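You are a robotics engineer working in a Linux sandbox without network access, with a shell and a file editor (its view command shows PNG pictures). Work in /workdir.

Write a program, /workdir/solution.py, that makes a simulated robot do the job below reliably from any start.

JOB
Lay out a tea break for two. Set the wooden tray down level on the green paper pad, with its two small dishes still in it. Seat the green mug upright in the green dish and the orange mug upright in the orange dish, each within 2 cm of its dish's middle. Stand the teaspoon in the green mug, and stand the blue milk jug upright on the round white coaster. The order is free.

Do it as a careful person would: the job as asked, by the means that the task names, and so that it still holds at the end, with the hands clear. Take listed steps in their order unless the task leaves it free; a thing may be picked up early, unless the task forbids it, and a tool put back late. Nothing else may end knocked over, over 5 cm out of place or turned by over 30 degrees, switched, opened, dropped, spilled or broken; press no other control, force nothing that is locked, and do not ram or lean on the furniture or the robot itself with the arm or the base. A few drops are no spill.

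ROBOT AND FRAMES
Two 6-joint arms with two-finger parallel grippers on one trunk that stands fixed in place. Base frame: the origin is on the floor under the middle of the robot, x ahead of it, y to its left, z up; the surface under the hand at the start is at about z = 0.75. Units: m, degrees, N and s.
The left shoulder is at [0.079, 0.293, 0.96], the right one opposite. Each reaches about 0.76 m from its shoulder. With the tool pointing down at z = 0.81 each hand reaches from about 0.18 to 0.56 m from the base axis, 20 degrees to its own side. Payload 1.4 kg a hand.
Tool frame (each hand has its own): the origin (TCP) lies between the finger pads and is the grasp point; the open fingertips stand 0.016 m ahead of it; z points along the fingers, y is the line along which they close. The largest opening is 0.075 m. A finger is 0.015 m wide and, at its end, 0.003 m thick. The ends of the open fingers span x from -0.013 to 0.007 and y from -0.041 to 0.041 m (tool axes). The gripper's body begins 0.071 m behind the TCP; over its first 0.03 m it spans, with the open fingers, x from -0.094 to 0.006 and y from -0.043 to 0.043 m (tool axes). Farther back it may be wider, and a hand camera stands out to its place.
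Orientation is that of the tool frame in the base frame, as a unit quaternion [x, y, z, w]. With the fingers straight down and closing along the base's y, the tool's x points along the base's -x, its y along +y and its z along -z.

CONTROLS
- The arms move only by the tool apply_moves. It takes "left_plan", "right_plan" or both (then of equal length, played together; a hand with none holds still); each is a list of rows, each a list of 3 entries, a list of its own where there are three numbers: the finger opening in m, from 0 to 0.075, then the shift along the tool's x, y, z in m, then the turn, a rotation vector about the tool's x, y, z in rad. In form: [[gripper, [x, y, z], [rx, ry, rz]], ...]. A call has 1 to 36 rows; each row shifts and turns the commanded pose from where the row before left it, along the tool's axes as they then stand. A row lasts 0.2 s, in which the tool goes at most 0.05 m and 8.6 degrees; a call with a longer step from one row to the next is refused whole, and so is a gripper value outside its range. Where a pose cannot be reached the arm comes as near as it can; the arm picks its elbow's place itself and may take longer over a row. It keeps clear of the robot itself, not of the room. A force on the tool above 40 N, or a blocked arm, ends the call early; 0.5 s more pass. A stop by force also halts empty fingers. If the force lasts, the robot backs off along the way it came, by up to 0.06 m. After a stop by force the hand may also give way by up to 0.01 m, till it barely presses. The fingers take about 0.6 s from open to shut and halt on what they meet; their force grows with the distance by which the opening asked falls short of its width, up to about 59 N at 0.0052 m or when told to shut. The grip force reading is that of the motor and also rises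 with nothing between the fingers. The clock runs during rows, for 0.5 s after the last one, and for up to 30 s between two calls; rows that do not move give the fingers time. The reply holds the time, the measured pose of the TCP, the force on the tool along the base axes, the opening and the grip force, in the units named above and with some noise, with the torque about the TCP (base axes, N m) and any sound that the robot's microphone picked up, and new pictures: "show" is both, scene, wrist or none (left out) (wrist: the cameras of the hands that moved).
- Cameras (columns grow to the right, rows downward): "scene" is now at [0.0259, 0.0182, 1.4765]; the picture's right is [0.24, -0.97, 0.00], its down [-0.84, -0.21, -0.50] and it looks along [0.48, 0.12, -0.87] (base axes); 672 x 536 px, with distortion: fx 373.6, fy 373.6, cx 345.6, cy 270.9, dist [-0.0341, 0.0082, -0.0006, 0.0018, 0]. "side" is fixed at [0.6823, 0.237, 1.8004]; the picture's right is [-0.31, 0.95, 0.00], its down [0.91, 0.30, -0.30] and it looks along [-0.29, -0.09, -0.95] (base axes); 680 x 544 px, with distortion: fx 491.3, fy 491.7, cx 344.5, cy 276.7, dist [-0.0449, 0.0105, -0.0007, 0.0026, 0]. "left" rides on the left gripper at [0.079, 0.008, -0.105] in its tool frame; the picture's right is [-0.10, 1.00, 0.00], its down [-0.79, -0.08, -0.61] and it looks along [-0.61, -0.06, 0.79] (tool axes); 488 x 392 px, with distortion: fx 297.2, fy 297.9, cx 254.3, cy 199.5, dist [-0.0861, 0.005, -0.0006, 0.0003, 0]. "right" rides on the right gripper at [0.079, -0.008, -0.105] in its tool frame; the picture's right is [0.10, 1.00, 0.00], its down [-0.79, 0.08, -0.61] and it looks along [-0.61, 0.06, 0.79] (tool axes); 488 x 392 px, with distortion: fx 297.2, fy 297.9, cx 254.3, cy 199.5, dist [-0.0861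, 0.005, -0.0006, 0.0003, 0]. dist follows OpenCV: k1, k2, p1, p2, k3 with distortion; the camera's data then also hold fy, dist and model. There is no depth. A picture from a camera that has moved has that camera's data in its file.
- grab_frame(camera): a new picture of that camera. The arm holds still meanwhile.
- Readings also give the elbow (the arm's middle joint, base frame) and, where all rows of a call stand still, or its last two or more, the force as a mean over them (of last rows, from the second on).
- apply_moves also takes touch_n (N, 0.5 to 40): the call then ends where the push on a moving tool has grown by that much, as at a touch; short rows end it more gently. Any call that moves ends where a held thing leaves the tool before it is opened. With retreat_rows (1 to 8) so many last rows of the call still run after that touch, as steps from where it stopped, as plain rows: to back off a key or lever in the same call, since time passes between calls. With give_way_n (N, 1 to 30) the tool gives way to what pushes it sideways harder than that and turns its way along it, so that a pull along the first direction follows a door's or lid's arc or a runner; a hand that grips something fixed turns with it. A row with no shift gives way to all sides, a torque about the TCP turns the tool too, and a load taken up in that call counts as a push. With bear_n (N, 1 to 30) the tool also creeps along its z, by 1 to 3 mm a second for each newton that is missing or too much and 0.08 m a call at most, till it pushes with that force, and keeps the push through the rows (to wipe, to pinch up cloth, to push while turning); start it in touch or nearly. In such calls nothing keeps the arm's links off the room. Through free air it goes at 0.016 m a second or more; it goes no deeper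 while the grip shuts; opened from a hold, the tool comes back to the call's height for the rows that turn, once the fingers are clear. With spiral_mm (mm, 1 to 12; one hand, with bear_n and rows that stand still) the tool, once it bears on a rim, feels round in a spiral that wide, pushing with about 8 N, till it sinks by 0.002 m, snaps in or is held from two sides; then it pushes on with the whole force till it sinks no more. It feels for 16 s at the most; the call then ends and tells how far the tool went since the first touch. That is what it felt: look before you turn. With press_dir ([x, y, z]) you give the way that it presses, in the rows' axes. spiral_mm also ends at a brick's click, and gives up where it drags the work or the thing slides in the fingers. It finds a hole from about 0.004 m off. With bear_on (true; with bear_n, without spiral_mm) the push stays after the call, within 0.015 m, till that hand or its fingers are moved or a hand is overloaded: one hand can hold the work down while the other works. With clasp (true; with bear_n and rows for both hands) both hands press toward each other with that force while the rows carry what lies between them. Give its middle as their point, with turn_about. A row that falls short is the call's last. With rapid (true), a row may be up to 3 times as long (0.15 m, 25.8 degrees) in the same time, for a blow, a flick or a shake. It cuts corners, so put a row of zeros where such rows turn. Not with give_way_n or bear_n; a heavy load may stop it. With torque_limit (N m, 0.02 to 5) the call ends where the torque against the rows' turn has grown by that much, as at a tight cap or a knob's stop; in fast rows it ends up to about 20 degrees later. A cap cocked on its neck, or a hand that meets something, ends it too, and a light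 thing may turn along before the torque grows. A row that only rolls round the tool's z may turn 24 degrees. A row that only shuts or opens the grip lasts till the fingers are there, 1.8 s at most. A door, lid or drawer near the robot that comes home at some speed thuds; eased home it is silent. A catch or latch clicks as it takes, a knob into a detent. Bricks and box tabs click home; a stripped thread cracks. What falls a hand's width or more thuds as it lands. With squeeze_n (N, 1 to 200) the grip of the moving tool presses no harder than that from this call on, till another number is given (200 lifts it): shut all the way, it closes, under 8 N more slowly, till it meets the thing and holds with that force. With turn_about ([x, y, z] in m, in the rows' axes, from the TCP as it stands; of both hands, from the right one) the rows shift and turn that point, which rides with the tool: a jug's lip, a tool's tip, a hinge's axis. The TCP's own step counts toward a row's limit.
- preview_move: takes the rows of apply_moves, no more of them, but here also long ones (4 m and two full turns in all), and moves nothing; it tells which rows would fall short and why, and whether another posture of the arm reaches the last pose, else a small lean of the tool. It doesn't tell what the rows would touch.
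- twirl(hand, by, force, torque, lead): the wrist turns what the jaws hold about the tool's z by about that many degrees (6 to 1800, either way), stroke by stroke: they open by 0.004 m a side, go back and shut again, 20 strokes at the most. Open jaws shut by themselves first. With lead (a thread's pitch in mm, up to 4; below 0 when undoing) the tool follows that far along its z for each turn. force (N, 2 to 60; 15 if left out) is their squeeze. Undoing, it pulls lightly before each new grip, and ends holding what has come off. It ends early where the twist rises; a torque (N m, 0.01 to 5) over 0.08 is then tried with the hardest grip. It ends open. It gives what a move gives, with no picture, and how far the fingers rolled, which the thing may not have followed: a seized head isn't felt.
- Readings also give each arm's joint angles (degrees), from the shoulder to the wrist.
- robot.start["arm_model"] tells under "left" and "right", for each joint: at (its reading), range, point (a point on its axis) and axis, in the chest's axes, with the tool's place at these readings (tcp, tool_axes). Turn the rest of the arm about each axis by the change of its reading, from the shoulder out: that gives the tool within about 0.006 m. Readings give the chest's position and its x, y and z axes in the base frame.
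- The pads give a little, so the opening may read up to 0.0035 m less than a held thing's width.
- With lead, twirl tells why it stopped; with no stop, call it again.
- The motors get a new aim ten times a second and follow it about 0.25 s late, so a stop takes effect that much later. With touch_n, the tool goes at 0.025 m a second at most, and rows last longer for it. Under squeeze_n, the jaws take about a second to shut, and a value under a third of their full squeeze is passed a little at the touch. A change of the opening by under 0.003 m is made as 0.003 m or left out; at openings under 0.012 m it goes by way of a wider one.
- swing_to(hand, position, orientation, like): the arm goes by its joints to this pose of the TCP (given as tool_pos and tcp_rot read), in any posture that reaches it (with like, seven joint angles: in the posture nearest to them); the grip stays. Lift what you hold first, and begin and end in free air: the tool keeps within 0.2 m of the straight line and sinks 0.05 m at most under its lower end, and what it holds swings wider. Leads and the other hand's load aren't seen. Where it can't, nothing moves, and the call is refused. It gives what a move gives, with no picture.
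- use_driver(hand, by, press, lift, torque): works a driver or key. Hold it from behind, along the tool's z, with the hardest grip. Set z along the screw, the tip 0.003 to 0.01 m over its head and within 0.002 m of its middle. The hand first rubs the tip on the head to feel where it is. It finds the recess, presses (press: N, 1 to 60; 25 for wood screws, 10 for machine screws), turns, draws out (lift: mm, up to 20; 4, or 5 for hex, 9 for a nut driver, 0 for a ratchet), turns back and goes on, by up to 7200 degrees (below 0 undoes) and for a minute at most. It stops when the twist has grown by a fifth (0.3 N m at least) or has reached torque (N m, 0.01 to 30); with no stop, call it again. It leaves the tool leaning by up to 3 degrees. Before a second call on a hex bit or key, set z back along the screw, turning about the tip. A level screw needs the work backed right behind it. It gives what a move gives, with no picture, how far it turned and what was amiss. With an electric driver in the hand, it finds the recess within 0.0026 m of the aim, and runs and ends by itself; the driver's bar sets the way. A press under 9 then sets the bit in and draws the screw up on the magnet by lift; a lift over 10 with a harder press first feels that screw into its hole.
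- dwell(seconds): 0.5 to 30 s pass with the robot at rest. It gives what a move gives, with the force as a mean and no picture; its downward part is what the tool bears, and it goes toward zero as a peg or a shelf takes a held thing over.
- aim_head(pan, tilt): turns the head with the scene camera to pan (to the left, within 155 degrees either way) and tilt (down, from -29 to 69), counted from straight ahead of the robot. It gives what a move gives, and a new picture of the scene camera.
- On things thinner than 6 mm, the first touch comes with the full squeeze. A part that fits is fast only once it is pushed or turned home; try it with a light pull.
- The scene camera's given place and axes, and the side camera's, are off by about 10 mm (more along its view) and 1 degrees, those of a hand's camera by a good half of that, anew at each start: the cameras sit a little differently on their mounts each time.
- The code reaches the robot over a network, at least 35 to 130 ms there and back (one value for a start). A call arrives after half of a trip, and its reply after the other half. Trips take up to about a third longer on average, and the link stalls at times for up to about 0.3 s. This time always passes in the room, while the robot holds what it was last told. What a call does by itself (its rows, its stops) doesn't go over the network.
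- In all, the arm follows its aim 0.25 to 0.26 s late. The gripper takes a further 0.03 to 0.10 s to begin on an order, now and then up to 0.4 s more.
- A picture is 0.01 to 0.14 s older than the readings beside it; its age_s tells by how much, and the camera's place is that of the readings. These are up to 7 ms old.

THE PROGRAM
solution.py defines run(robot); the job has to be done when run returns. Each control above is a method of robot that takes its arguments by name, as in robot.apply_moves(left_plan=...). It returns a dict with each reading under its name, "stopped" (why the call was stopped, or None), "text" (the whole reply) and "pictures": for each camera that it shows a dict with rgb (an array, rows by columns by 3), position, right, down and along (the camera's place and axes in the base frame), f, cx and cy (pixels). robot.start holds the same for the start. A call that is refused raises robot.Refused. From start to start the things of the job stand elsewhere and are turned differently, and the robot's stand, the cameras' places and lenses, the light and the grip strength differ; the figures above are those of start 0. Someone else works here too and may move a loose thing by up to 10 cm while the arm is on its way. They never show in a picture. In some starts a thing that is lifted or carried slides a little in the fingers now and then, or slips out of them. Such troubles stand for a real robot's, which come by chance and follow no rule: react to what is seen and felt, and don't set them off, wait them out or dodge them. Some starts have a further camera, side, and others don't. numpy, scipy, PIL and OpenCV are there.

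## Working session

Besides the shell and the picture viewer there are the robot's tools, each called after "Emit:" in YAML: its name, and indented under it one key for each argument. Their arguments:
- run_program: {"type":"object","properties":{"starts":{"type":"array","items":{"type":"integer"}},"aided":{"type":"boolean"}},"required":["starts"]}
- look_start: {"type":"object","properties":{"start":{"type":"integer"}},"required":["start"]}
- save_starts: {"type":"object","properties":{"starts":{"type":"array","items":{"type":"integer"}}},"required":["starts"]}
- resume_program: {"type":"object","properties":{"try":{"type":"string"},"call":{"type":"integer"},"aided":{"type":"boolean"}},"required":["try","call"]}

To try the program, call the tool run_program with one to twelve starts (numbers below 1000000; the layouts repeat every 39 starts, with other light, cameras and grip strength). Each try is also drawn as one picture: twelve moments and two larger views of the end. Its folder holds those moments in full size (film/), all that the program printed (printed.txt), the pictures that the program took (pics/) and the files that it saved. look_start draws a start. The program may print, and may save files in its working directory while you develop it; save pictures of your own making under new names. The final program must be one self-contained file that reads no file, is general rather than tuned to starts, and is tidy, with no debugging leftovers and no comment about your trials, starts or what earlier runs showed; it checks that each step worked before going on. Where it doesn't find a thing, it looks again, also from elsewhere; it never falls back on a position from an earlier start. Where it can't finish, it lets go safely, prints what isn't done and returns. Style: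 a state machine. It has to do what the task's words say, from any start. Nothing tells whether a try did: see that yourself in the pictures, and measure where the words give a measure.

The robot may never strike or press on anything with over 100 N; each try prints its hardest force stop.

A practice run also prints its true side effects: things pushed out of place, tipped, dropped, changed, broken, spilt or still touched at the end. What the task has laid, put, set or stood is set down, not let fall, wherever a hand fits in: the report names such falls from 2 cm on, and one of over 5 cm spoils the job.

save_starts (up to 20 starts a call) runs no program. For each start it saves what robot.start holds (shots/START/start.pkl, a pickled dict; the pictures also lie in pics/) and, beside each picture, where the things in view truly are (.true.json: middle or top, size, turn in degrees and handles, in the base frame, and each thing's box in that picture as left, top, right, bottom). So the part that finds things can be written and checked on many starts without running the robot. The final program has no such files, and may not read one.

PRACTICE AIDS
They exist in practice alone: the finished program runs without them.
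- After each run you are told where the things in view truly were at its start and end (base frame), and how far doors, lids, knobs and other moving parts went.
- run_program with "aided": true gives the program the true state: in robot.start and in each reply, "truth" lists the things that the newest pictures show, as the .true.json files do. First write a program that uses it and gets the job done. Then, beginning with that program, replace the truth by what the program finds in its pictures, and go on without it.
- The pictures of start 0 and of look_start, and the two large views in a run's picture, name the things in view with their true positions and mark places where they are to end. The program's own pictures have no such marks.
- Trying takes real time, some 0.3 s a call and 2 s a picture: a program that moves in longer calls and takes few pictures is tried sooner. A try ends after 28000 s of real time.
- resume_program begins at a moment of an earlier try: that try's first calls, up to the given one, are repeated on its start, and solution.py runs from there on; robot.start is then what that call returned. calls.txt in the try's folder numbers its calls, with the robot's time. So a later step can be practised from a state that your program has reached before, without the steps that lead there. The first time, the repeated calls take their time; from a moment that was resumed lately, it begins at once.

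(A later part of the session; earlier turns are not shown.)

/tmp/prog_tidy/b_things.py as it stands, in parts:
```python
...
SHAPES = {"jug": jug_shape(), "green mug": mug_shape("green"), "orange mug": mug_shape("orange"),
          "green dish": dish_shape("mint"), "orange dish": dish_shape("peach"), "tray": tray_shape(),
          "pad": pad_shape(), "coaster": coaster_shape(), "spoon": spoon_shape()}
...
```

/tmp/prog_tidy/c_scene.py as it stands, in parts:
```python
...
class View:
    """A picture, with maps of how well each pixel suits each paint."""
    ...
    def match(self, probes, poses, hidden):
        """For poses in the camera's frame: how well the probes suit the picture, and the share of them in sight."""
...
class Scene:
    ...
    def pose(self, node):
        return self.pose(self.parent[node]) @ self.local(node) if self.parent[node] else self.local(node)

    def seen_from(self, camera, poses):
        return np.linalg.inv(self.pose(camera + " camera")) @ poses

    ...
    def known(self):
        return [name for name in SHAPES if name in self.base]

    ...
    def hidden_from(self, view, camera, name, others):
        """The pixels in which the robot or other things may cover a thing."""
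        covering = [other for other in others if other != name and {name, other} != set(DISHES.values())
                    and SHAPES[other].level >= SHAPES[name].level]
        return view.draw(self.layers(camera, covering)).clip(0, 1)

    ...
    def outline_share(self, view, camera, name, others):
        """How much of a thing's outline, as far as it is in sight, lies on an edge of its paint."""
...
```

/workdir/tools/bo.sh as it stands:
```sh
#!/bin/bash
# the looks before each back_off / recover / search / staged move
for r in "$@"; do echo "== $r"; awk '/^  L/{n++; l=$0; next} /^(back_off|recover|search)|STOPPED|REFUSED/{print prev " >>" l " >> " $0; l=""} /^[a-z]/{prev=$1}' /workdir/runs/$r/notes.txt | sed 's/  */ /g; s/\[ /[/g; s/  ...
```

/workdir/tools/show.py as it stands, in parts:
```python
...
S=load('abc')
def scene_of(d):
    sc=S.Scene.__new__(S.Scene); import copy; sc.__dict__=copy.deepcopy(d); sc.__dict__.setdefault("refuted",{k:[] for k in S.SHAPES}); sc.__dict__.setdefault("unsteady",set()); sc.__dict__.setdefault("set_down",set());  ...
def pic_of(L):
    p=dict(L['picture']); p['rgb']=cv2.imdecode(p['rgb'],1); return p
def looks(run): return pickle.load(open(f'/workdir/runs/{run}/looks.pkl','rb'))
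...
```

View /workdir/out/m1.png

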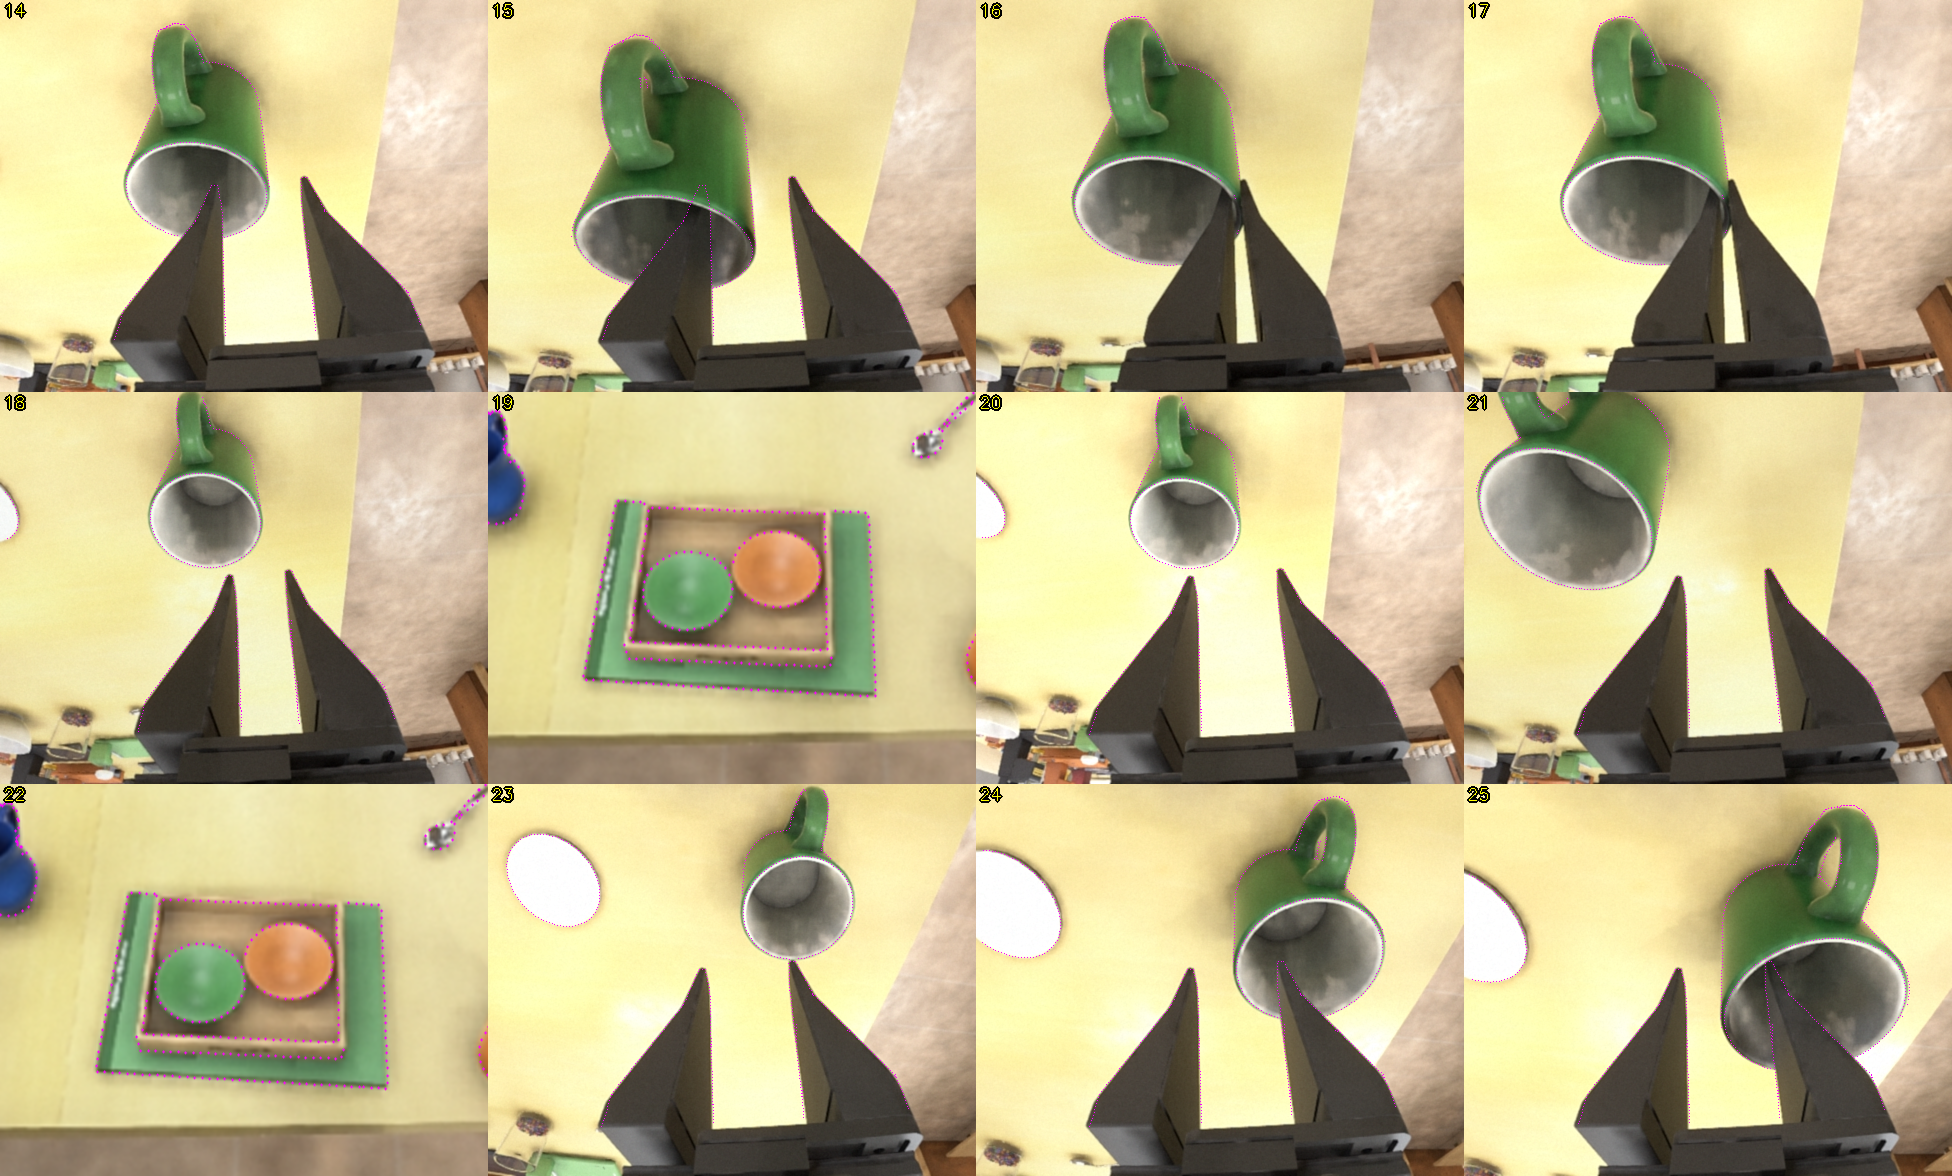

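```bash
cd /workdir; sed -n 75,110p runs/022_start1027/notes.txt | cut -c1-120 | awk '/^  L/{printf "%s", $0; next} {printf "\n%s",$0}'; echo; OMP_NUM_THREADS=1 python3 tools/show.py 022_start1027 31 32 33 38 39 40 45 46 47 48 49 59
```

```text
  L43ri   L44ri 
let_go c108 t210 orange mug* r [ 435 -248  859] gap3.5 off[-1 -2  1]  L45ri 
survey c112 t217   L46sc 
approach c114 t222 green mug l [ 251  518 1018] gap26.9 cost0.5 tilt10  L47le   L48le 
back_off c118 t232 green mug l [399 101 878] gap40.3 off[-22  -1 -36  -6   0 -36]
survey c121 t239   L49sc MISSING ['green dish']
search c123 t244   L50si   L51le   L52sc   L53ri   L54sc   L55le   L56sc   L57ri   L58sc   L59le MISSING []
approach c140 t283 green mug l [ 251  518 1017] gap40.3 cost0.8 tilt19  L60le MISSING ['green mug']
back_off c142 t289 green mug l [461 177 937] gap40.3 off[ -11    0 -103    0    1    0]
survey c145 t296   L61sc MISSING ['green dish']
search c147 t302   L62si   L63le   L64sc   L65ri   L66sc   L67le   L68sc 
```

View /workdir/out/m1.png

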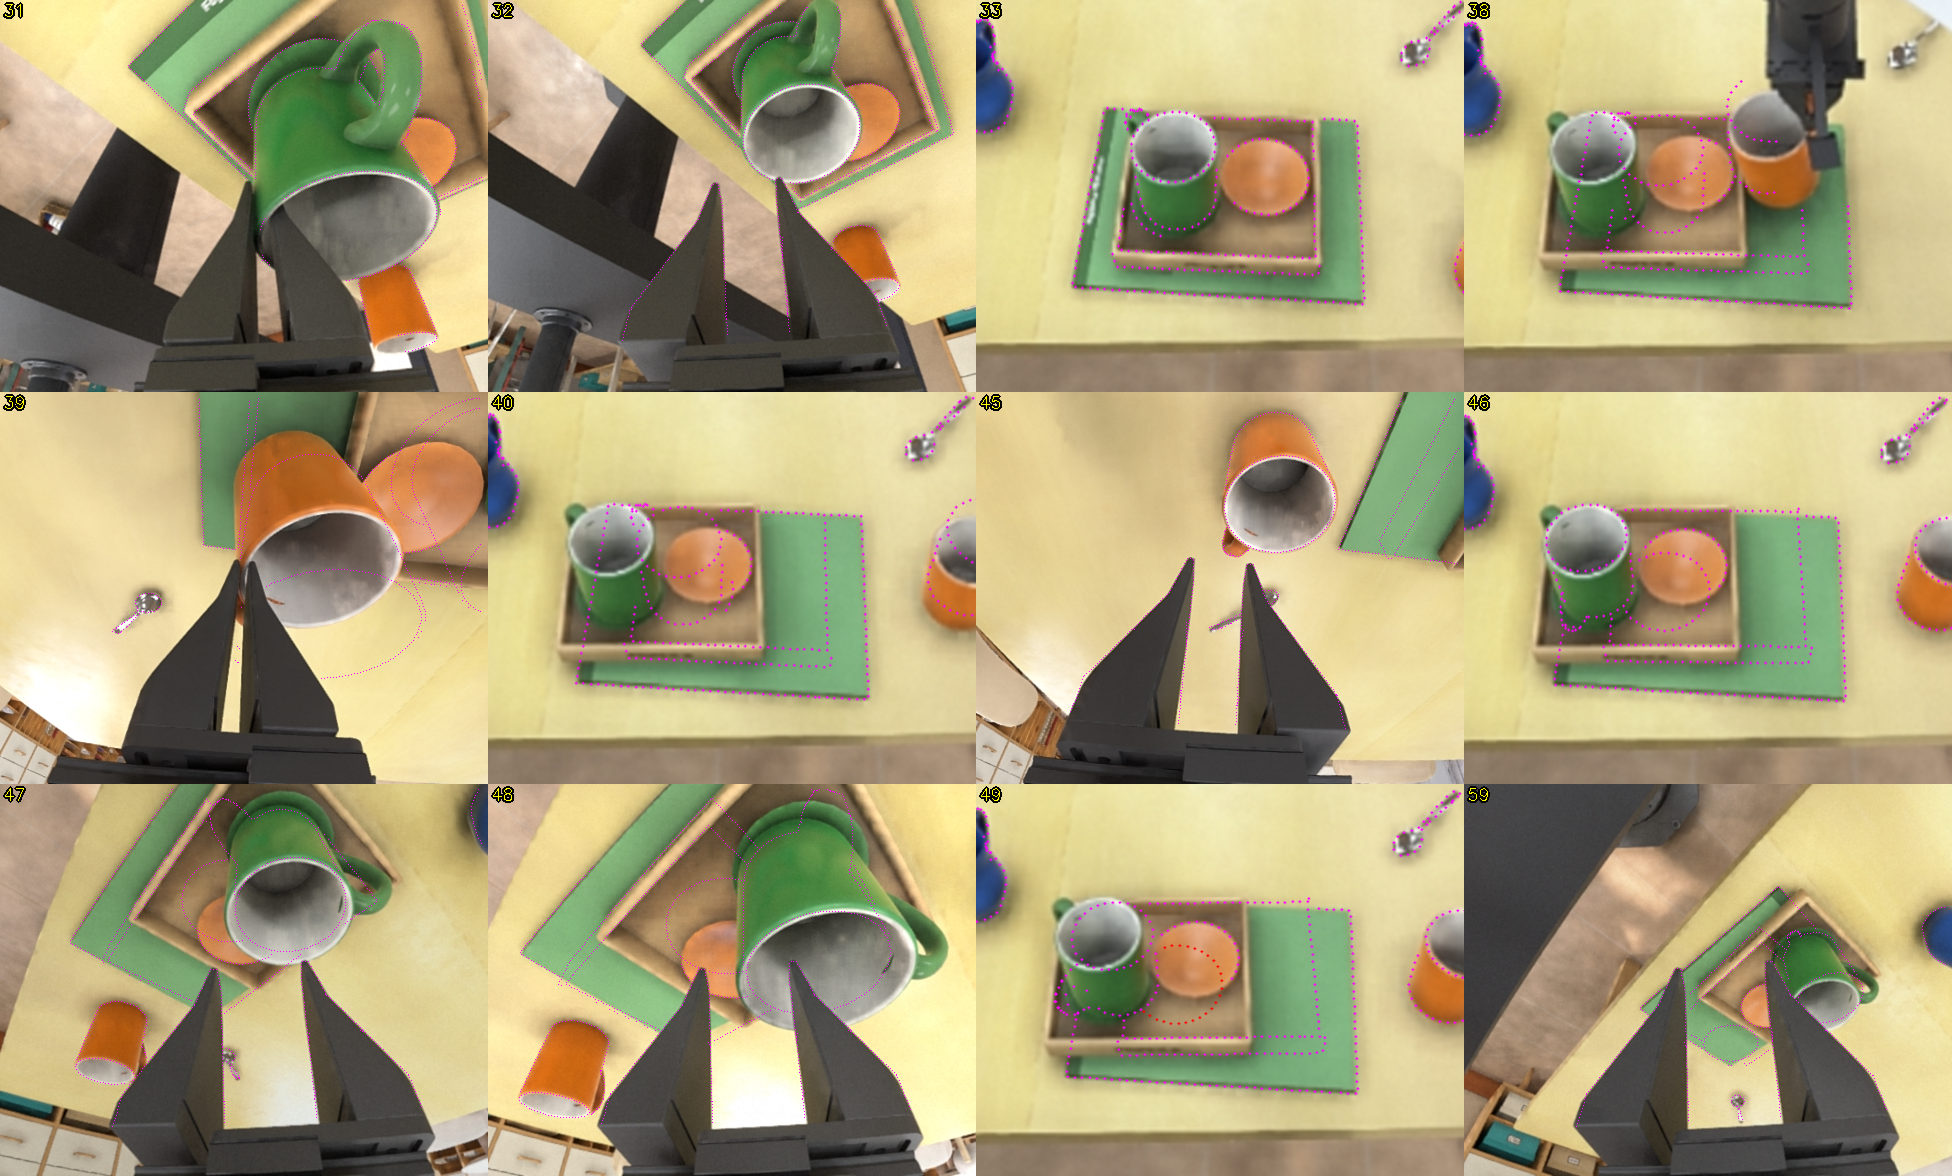

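```bash
cd /workdir; tail -75 runs/022_start1024/notes.txt | head -42 | cut -c1-120 | awk '/^  L/{printf "%s", $0; next} {printf "\n%s",$0}'; echo; OMP_NUM_THREADS=1 python3 tools/show.py 022_start1024 52 53 57 58 59 60 61 62
```

```text
  L44ri   L45ri 
grasp c105 t195 spoon r [ 580 -360  803] gap33.6 off[ -1   1 -40   1   0   0]  L46ri   L47ri MISSING ['spoon']
back_off c109 t200 spoon r [ 594 -375  768] gap33.6 off[-2  4  0 -1 -1  0]
survey c112 t206   L48sc MISSING []
approach c114 t211 spoon r [ 249 -519 1022] gap33.6 cost1.4 tilt29  L49ri   L50ri 
grasp c118 t219 spoon r [ 588 -368  806] gap33.6 off[ -5   2 -41   0   0   0]  L51ri 
lift c122 t228 spoon r [ 598 -381  765] gap7.2 off[ 1  0  0  0 -5  0]  L52ri 
carry c124 t231 spoon r [ 597 -381  802] gap7.2
   STOPPED 125 stopped in row 5 (right hand): the held thing left the tool; the comma
recover c125 t233 spoon r [ 599 -383  871] gap0.0
back_off c125 t233 spoon r [ 599 -383  871] gap0.0 off[-52   0 -90   0  -1   0]
survey c128 t239   L53sc 
approach c130 t244 spoon r [ 248 -520 1020] gap33.9 cost2.3 tilt19  L54ri   L55ri 
grasp c134 t253 spoon r [ 572 -345  806] gap33.9 off[ -2   0 -40   0   0   0]  L56ri   L57ri 
lift c140 t263 spoon r [ 580 -354  766] gap7.8 off[ 1  0  0  0 -5  0]  L58ri 
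carry c142 t266 spoon r [ 578 -355  802] gap7.8  L59sc   L60ri 
carry c146 t278 spoon r [ 378  -24 1026] gap1.2
   STOPPED 147 stopped in row 10 (right hand): the held thing left the tool; the comm
recover c147 t282 spoon* r [ 408  -96 1029] gap0.0
back_off c147 t282 spoon* r [ 408  -96 1029] gap0.0 off[-142   13 -220   30   50  -37]
survey c150 t288   L61sc MISSING ['spoon']
search c152 t295   L62si   L63le   L64sc 
```

```bash
cd /workdir; for r in runs/01[3-7]* runs/02[0-2]*; do [ -f $r/notes.txt ] || continue; awk -v r=$(basename $r) '/^(lift|carry|set_down|let_go|recover|back_off|drag) .*spoon/{g=$0; sub(/.*gap/,"",g); sub(/ .*/,"",g); s=s " " ($1=="lift"?"| ":"") substr($1,1,3) ($4=="spoon*"?"*":"") g} /STOPPED/{ if(s) s=s " STOP" $6} END{if(s && s !~ /^ \| lif[0-9.]+ car[0-9.]+ set[0-9.]+ let[0-9.]+$/) print r s; else if (s) print "plain"}' $r/notes.txt; done | sort | uniq -c | cut -c5-330
```

```text
  1 013_start11 bac*34.4 bac*34.4 | lif*5.9 car*5.9 set*5.9 let*5.7 | lif7.4 car7.4 set7.4 let7.4
  1 013_start17 | lif*6.3 car*6.0 set*6.0 let*6.0 | lif8.3 car8.3 set8.3 let8.3
  1 013_start7 | lif*5.5 car*5.4 set*5.4 let*5.4 | lif7.9 car7.9 STOP31 rec0.0 bac0.0 | lif*2.1 car*2.1 set*2.1 let*2.1 | lif7.2 car7.2 set7.2 let7.2
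  1 013_start8 | lif*6.1 car*6.0 set*6.0 let*6.0 | lif7.8 car7.8 STOP27 rec0.3 bac0.3 | lif8.0 car8.0 set8.0 let8.0
  1 014_start11 | lif*5.5 car*5.3 set*5.3 let*5.5 bac33.4 | lif7.8 car7.8 set7.8 let7.8
  1 014_start19 | lif*6.1 car*6.1 set*6.1 let*6.1 | lif8.4 car8.4 set8.4 let8.4
  1 014_start22 bac33.8 | lif7.5 car1.5 set*1.5 let*1.5 | lif8.0 car8.0 set8.0 let8.0
  1 014_start23 | lif*6.2 car*5.9 set*5.9 let*5.9 | lif8.1 car8.1 set8.1 let8.1
  1 015_start28 | lif*6.1 car*5.9 set*5.9 let*5.9 | lif8.0 car8.0 set8.0 let7.8
  1 015_start31 | lif7.8 car2.2 set*2.2 let*2.2 | lif7.8 car7.8 STOP20 rec0.0 bac0.0 | lif*6.3 car*5.9 set*5.9 let*6.3 | lif8.1 car8.1 set8.1 let8.1
  1 015_start36 | lif*2.3 car*2.3 set*2.3 let*2.3 | lif8.2 car8.2 set8.2 let8.2
  1 017_start10 bac*34.0
  1 017_start14 dra*34.3
  1 017_start16 dra*34.3
  1 017_start27 dra*34.5
  1 017_start38 bac*33.5
  1 020_start40 bac33.8 | lif8.1 car8.1 set7.9 let7.9
  1 020_start47 | lif*7.2 car*7.2 set*7.2 let*7.2 | lif8.3 car8.3 set8.3 let8.3
  1 020_start55 | lif*5.9 car*5.9 set*5.9 let*5.9 | lif7.8 car7.8 set7.8 let7.8
  1 020_start60 bac*33.6 | lif*6.0 car*6.0 set*6.0 let*6.0 | lif8.0 car8.0 set8.0 let8.0
  1 020_start66 dra*34.3 dra*33.9 bac*33.9 | lif*5.9 car*5.9 set*5.9 let*5.9 | lif8.0 car8.0 set8.0 let8.0
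  1 020_start75 | lif*6.2 car*6.2 set*6.2 let*6.5 | lif7.7 car7.7 set7.7 let7.7
  1 020_start77 | lif*2.1 car*2.1 set*2.1 let*2.1 | lif8.0 car8.0 set8.0 let8.0
  1 022_start1019 | lif*7.4 car*7.4 set*7.4 let*7.4 | lif8.2 car8.2 set8.2 let8.2
  1 022_start1020 | lif*5.9 car*5.9 set*5.9 let*5.9 | lif7.8 car7.8 set7.8 let7.8
  1 022_start1021 | lif*7.1 car*7.1 set*7.1 let*7.1 | lif8.0 car8.0 set8.0 let8.0
  1 022_start1023 bac33.5 | lif7.4 car7.4 set7.4 let7.4
  1 022_start1024 bac33.6 | lif7.2 car7.2 STOP5 rec0.0 bac0.0 | lif7.8 car7.8 car1.2 STOP10 rec*0.0 bac*0.0
  1 022_start1025 | lif*6.1 car*6.2 set*6.2 let*6.2 | lif8.2 car8.2 set8.2 let8.2
  1 022_start1026 | lif*2.2 car*2.2 set*2.2 let*2.2 | lif7.7 car2.0 set*2.0 let*2.0 bac33.9 | lif6.6 car6.6 car1.5 set*1.5 let*1.5 | lif7.7 STOP6 rec0.0 bac0.0 | lif7.0 car6.8 set6.8 let1.3
  1 022_start1027 | lif*2.1 car*2.1 set*2.1 let*2.1 | lif8.0 car8.0 STOP5 rec0.0 bac0.0 | lif8.0 car8.0 set8.0 let8.0
  1 022_start1031 bac*34.5 | lif*5.7 car*5.7 set*5.7 let*5.7 | lif8.3 car8.3 set8.3 let8.3
 22 plain
```

View /workdir/out/m1.png

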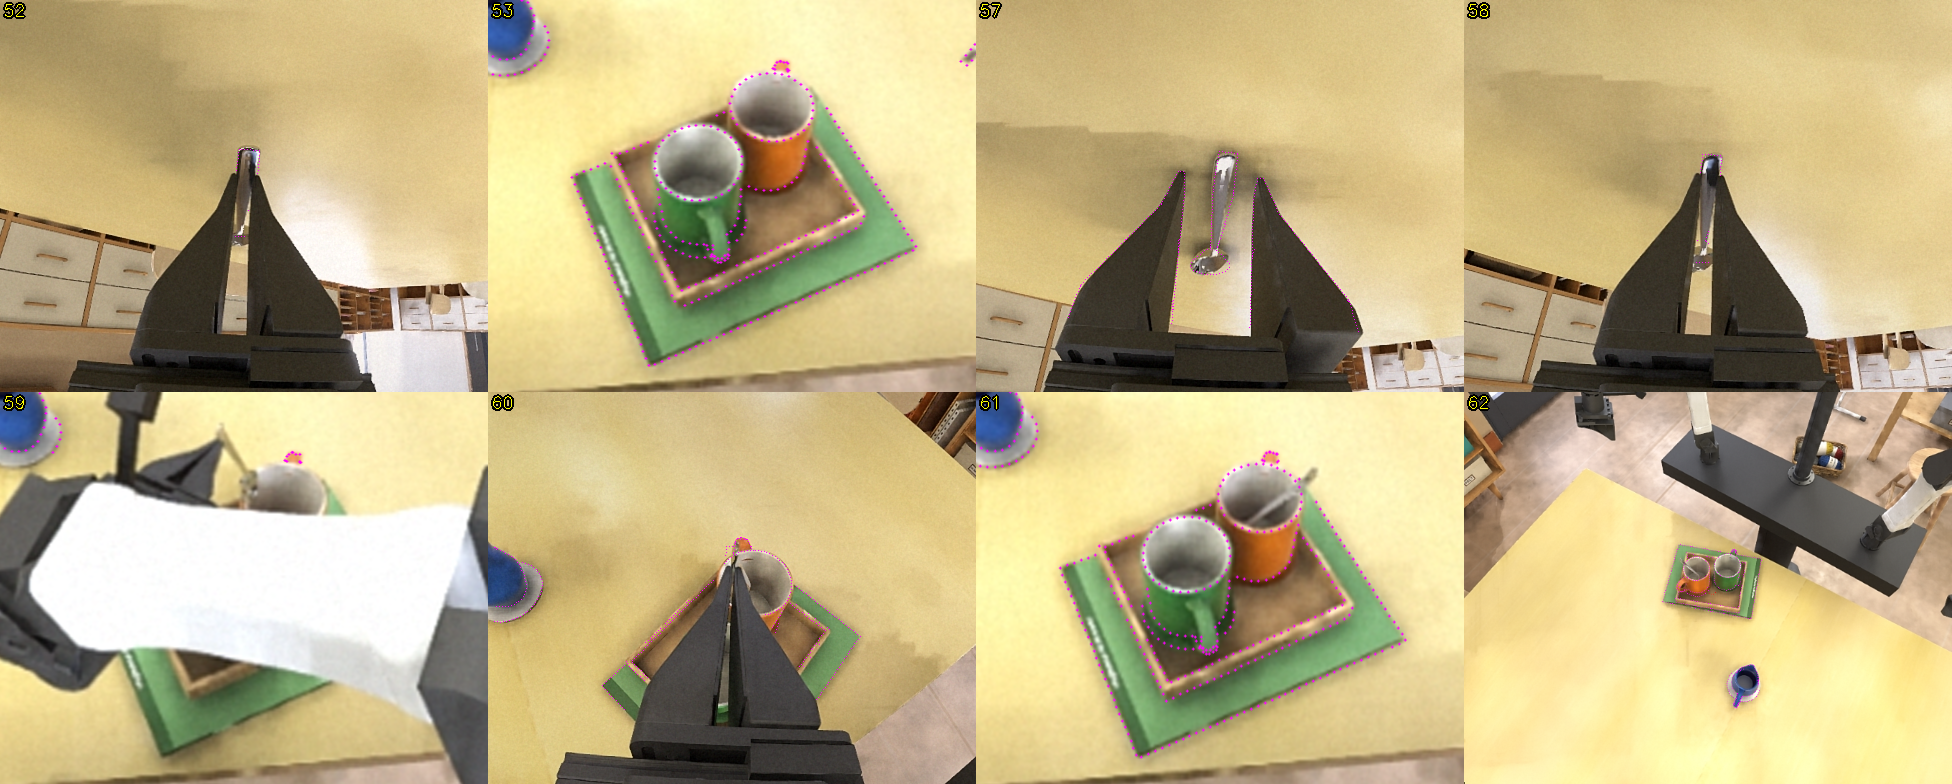

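```bash
cd /workdir; awk '/approach.*spoon/{f=1} f' runs/022_start1026/notes.txt | cut -c1-110 | awk '/^  L/{printf "%s", $0; next} {printf "\n%s",$0}' | grep -v "^survey\|^grasp" | sed 's/  */ /g'; echo; W=200 tools/bo.sh 022_start1019 022_start1023 022_start1025 022_start1028 022_start1031; grep -h "^set_down.*\*" runs/022_*/notes.txt | grep -v spoon
```

```text
approach c111 t210 spoon* r [ 250 -522 1020] gap27.5 cost2.7 tilt11 L48ri L49ri 
lift c119 t227 spoon* r [ 601 -437 766] gap2.2 off[ 0 1 0 3 2 -15] L51ri 
carry c121 t230 spoon* r [ 599 -438 802] gap2.2 L52sc L53ri 
set_down c124 t234 spoon* r [ 499 -429 805] gap2.2 L54ri L55ri 
let_go c129 t241 spoon* r [ 497 -429 767] gap2.2 off[-1 0 -2] L56ri 
approach c135 t252 spoon r [ 250 -520 1020] gap22.2 cost1.4 tilt19 L58ri L59ri 
lift c143 t269 spoon r [ 489 -390 765] gap7.7 off[ 1 0 0 0 -5 0] L61ri 
carry c145 t272 spoon r [ 488 -390 802] gap2.0 L62sc L63ri 
set_down c148 t277 spoon* r [ 397 -490 806] gap2.0 L64ri 
let_go c151 t282 spoon* r [ 398 -490 769] gap2.0 off[0 0 2] L65ri 
approach c157 t293 spoon r [ 250 -519 1018] gap22.0 cost0.8 tilt30 L67ri L68ri 
back_off c163 t302 spoon r [ 397 -485 769] gap33.9 off[-1 0 -2 0 0 0]
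approach c168 t314 spoon r [ 249 -519 1017] gap33.9 cost1.4 tilt29 L71ri L72ri 
lift c180 t334 spoon r [ 413 -487 768] gap6.6 off[ 1 0 0 0 -5 0] L76ri 
carry c182 t337 spoon r [ 412 -486 807] gap6.6 L77sc L78ri 
carry c186 t348 spoon r [ 331 -116 1021] gap1.5 L79sc L80ri 
set_down c190 t362 spoon* r [358 51 808] gap1.5 L81ri 
let_go c194 t369 spoon* r [359 48 771] gap1.5 off[2 1 5] L82ri 
approach c200 t383 spoon r [ 248 -519 1019] gap21.6 cost1.5 tilt19 L84ri L85ri 
lift c209 t406 spoon r [353 58 770] gap7.7 off[-1 0 0 0 5 0]
 STOPPED 210 stopped in row 6 (right hand): the held thing left the tool; the comma
recover c210 t408 spoon r [352 57 782] gap0.0
back_off c210 t408 spoon r [352 57 782] gap0.0 off[ 5 0 -13 0 1 0]
approach c216 t424 spoon r [ 251 -522 1019] gap34.1 cost1.7 tilt29 L88ri L89ri 
lift c226 t446 spoon r [364 58 768] gap7.0 off[ 1 0 0 0 -5 0] L92ri 
carry c228 t449 spoon r [363 57 806] gap6.8 L93sc L94ri L95ri 
set_down c234 t464 spoon r [ 329 -115 1022] gap6.8 L96ri 
let_go c237 t470 spoon r [ 330 -114 913] gap1.3 off[ 1 -1 1] L97ri MISSING ['spoon']
finish c243 t485 

== 022_start1019
approach >> L3ri >> back_off c8 t27 orange mug* r [475 -134 870] gap40.2 off[-34 -82 -32 2 0 9]
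== 022_start1023
survey >> L1sc MISSING ['spoon'] >> search c4 t13 
grasp >> L26ri MISSING ['orange mug'] >> back_off c59 t118 orange mug r [270 -395 834] gap40.0 off[-1 1 -1 0 0 0]
approach >> L49ri >> back_off c115 t225 spoon r [214 -604 806] gap33.5 off[70 -59 -14 0 0 0]
== 022_start1025
survey >> L1sc MISSING ['green mug'] >> search c4 t11 
approach >> L19le >> back_off c42 t94 green mug l [163 560 872] gap39.7 off[-88 -89 -39 0 0 88]
== 022_start1028
approach >> L14ri MISSING ['tray'] >> back_off c34 t80 tray r [600 -143 793] gap29.5 off[4 11 -33 -1 0 1]
approach >> L16ri >> back_off c41 t101 tray r [598 -180 854] gap29.5 off[-22 13 -95 1 1 0]
== 022_start1031
approach >> L3ri >> back_off c8 t28 tray r [598 -66 804] gap30.2 off[-3 5 -40 0 0 0]
approach >> L48ri >> back_off c113 t224 spoon* r [650 -264 800] gap34.5 off[0 57 -44 -7 0 -8]
set_down c25 t65 orange mug* r [ 342 -278  865] gap8.2
set_down c41 t86 green mug* l [354 444 864] gap4.6
set_down c100 t198 orange mug* r [ 432 -244  866] gap3.5
set_down c525 t1163 green mug* l [346 410 866] gap7.3
set_down c552 t1212 orange mug* l [486 382 868] gap5.9
set_down c16 t41 orange mug* r [ 404 -405  867] gap4.3
set_down c107 t225 orange mug* r [ 407 -382  866] gap5.0
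```

```bash
cd /workdir; OMP_NUM_THREADS=1 python3 tools/show.py -n -f 022_start1026 76 77 78 96 022_start1023 1 25 26 022_start1025 1 022_start1028 13 14 15 16
```

```text
(no output)
```

View /workdir/out/m1.png

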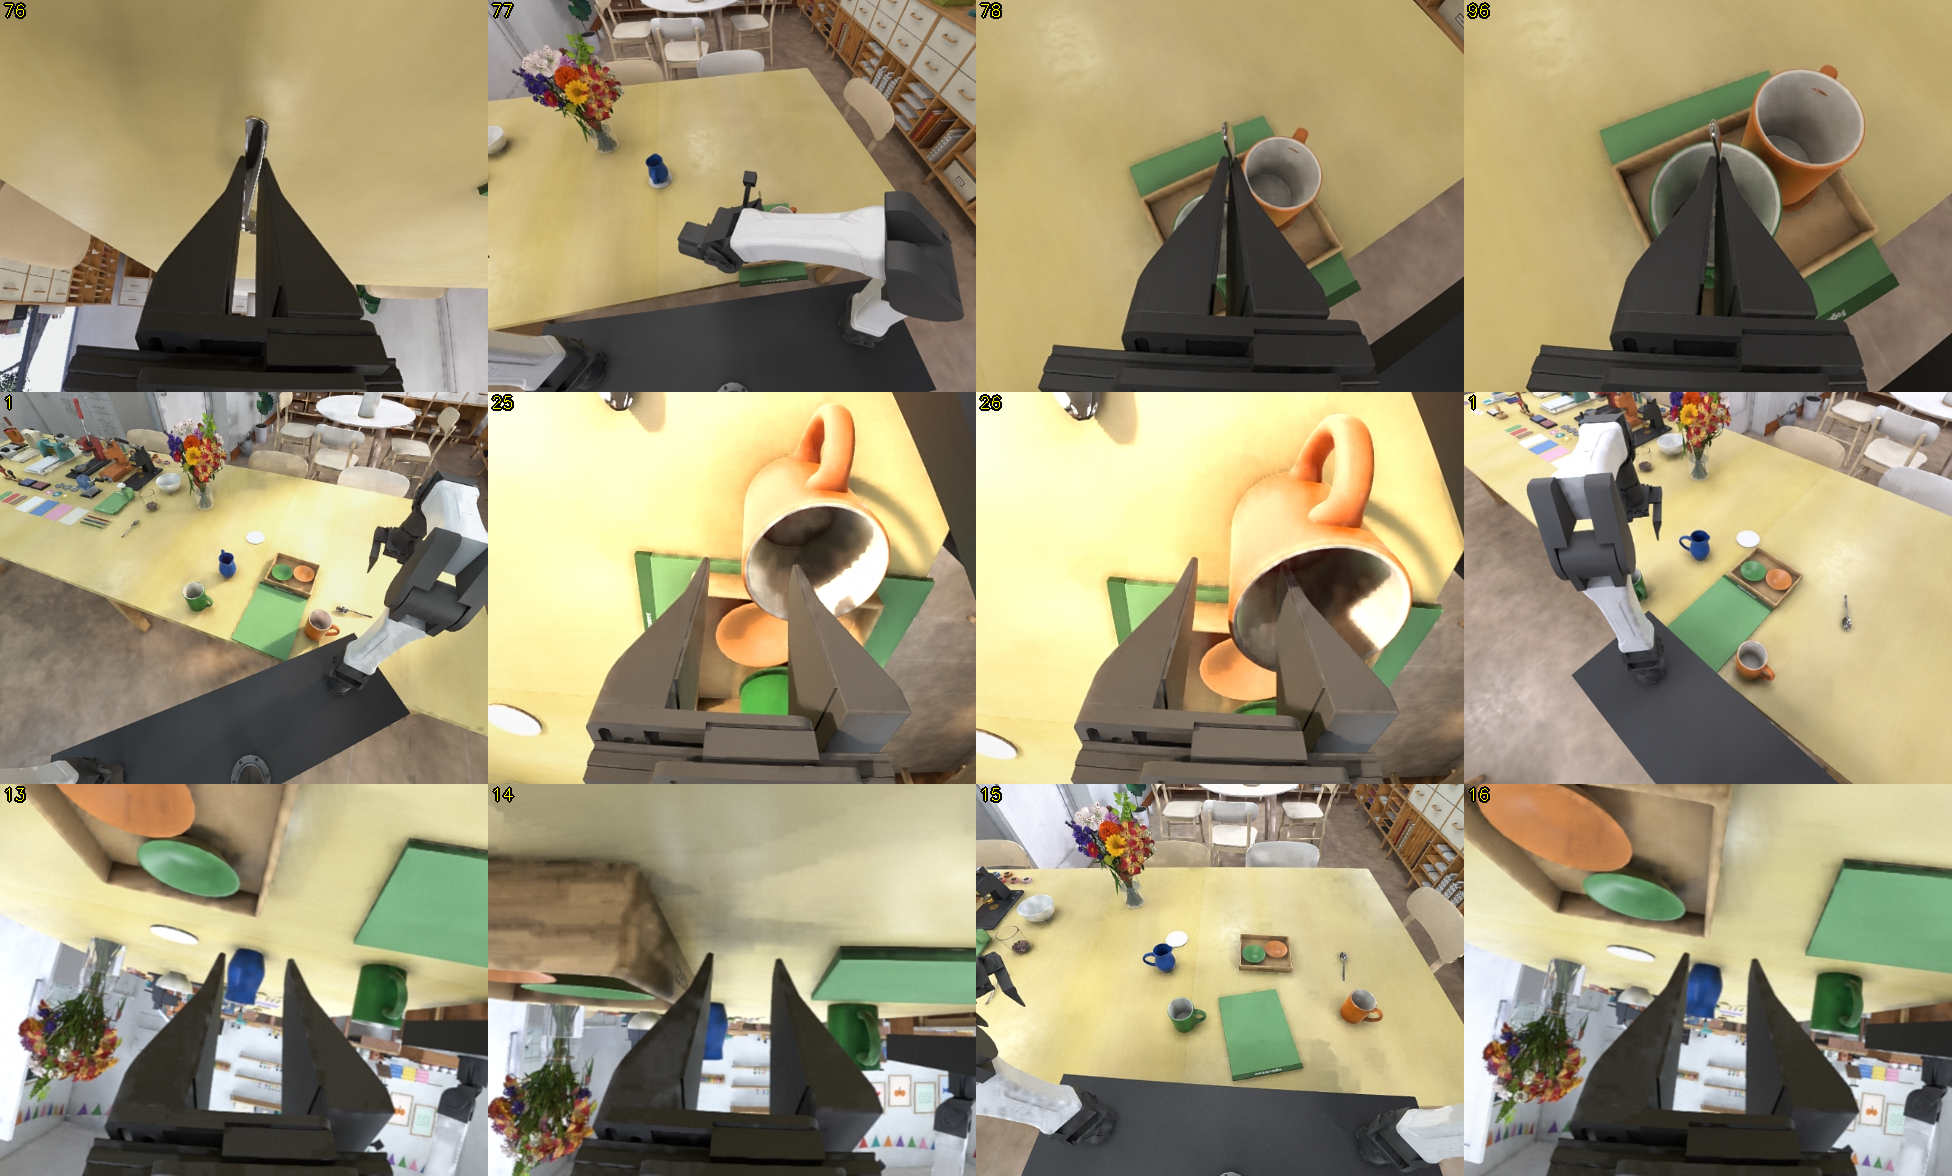

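```bash
cd /workdir; cat > tools/traystat.py <<'P'
from show import *
rows=[]
for run in sys.argv[1:]:
    for i,L in enumerate(looks(run)):
        if L['camera']!='scene' or i==0: continue
        sc=scene_of(L['after'])
        if 'tray' in sc.missing: continue
        v=S.View(pic_of(L),np.median(sc.casts['scene'],0)); names=[n for n in sc.known() if n not in sc.missing and not (n=='spoon' and sc.parent[n])]
        s,h=v.match(S.SHAPES['tray'].probes,sc.seen_from('scene',sc.pose('tray')[None]),sc.hidden_from(v,'scene','tray',names))
        o=sc.outline_share(v,'scene','tray',names); rows.append((s[0],h[0],o))
        if h[0]>=.3 and (s[0]<.66 and o<.55) and (run!='022_start1027' or i<80): print(run,i,'score %.2f share %.2f outline %.2f'%rows[-1])
R=np.array(rows); R=R[R[:,1]>=.3]; print(len(R),np.percentile(R,[1,5,25,50],axis=0))
P
export OMP_NUM_THREADS=1; cd runs; A=$(ls -d 020_* 015_*); B=$(ls -d 022_* | grep -v 1027); cd ..; python3 tools/traystat.py $A > /tmp/cmp/a.txt & python3 tools/traystat.py $B > /tmp/cmp/b.txt; python3 tools/traystat.py 022_start1027 | head -20; wait; cat /tmp/cmp/a.txt /tmp/cmp/b.txt; cat tools/ed.py
```

```text
022_start1027 38 score 0.34 share 0.63 outline 0.49
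022_start1027 40 score 0.32 share 0.89 outline 0.35
022_start1027 46 score 0.40 share 0.86 outline 0.45
022_start1027 49 score 0.37 share 0.82 outline 0.43
022_start1027 52 score 0.38 share 0.76 outline 0.42
022_start1027 54 score 0.39 share 0.86 outline 0.46
022_start1027 56 score 0.38 share 0.76 outline 0.44
022_start1027 58 score 0.38 share 0.87 outline 0.45
022_start1027 61 score 0.38 share 0.84 outline 0.42
022_start1027 64 score 0.38 share 0.77 outline 0.42
022_start1027 66 score 0.38 share 0.87 outline 0.45
022_start1027 68 score 0.37 share 0.79 outline 0.43
022_start1027 70 score 0.38 share 0.87 outline 0.47
022_start1027 73 score 0.39 share 0.84 outline 0.42
022_start1027 77 score 0.40 share 0.82 outline 0.41
92 [[0.202  0.4137 0.3282]
 [0.2312 0.5438 0.3532]
 [0.3631 0.761  0.42  ]
 [0.3812 0.8081 0.4419]]
315 [[   nan 0.3607 0.    ]
 [   nan 0.5297 0.    ]
 [   nan 0.7277 0.    ]
 [   nan 0.7943 0.    ]]
162 [[0.7999 0.3768 0.6032]
 [0.8366 0.4796 0.6719]
 [0.915  0.7316 0.7923]
 [0.9459 0.7997 0.8579]]
import glob
def sub(key,a,b):
    f=glob.glob(f'/workdir/prog/{key}_*.py')[0]; s=open(f).read(); assert s.count(a)==1,(f,a,s.count(a)); open(f,'w').write(s.replace(a,b))
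def between(key,a,b,new):
    f=glob.glob(f'/workdir/prog/{key}_*.py')[0]; s=open(f).read(); i=s.index(a); j=s.index(b,i+1); open(f,'w').write(s[:i]+new+s[j:])
numpy/_core/fromnumeric.py:3860: RuntimeWarning: Mean of empty slice.
  return _methods._mean(a, axis=axis, dtype=dtype,
numpy/_core/_methods.py:144: RuntimeWarning: invalid value encountered in scalar divide
  ret = ret.dtype.type(ret / rcount)
```

```bash
cd /workdir; sed -i "s/np.median(sc.casts\['scene'\],0)/np.median(sc.casts[cam]+[S.colour_cast(pic_of(L))],0)/; s/if L\['camera'\]!='scene' or i==0: continue/cam=L['camera']\n        if cam in S.SIDES or i==0: continue/; s/seen_from('scene'/seen_from(cam/; s/(v,'scene','tray'/(v,cam,'tray'/g; s/(s\[0\]<.66 and o<.55)/s[0]<.72/; s/print(run,i,/print(run,i,cam,sc.held('tray'),/" tools/traystat.py
export OMP_NUM_THREADS=1; cd runs; A=$(ls -d 020_* 015_* 013_*); B=$(ls -d 022_* 014_* 016_* | grep -v 1027); cd ..; python3 tools/traystat.py $A > /tmp/cmp/a.txt & python3 tools/traystat.py $B > /tmp/cmp/b.txt; wait; cat /tmp/cmp/a.txt /tmp/cmp/b.txt
```

```text
015_start29 6 scene True score 0.49 share 0.36 outline 0.36
015_start35 46 scene False score 0.66 share 0.55 outline 0.57
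020_start73 2 side False score 0.66 share 1.00 outline 0.82
448 [[0.7296 0.3753 0.3578]
 [0.8517 0.5336 0.5412]
 [0.9287 0.7464 0.7418]
 [0.9536 0.8255 0.8193]]
016_start9 14 scene False score 0.68 share 1.00 outline 0.64
016_start9 17 scene False score 0.68 share 1.00 outline 0.64
016_start9 24 scene False score 0.68 share 1.00 outline 0.67
016_start9 26 scene False score 0.68 share 1.00 outline 0.69
016_start9 35 scene False score 0.69 share 0.67 outline 0.84
016_start9 41 scene False score 0.70 share 0.86 outline 0.74
016_start9 46 scene False score 0.70 share 0.71 outline 0.85
016_start9 51 scene False score 0.68 share 0.89 outline 0.81
022_start1020 9 scene True score 0.66 share 0.40 outline 0.68
330 [[0.6811 0.3701 0.5817]
 [0.8325 0.5321 0.6522]
 [0.9142 0.7288 0.7721]
 [0.9448 0.8184 0.8462]]
```

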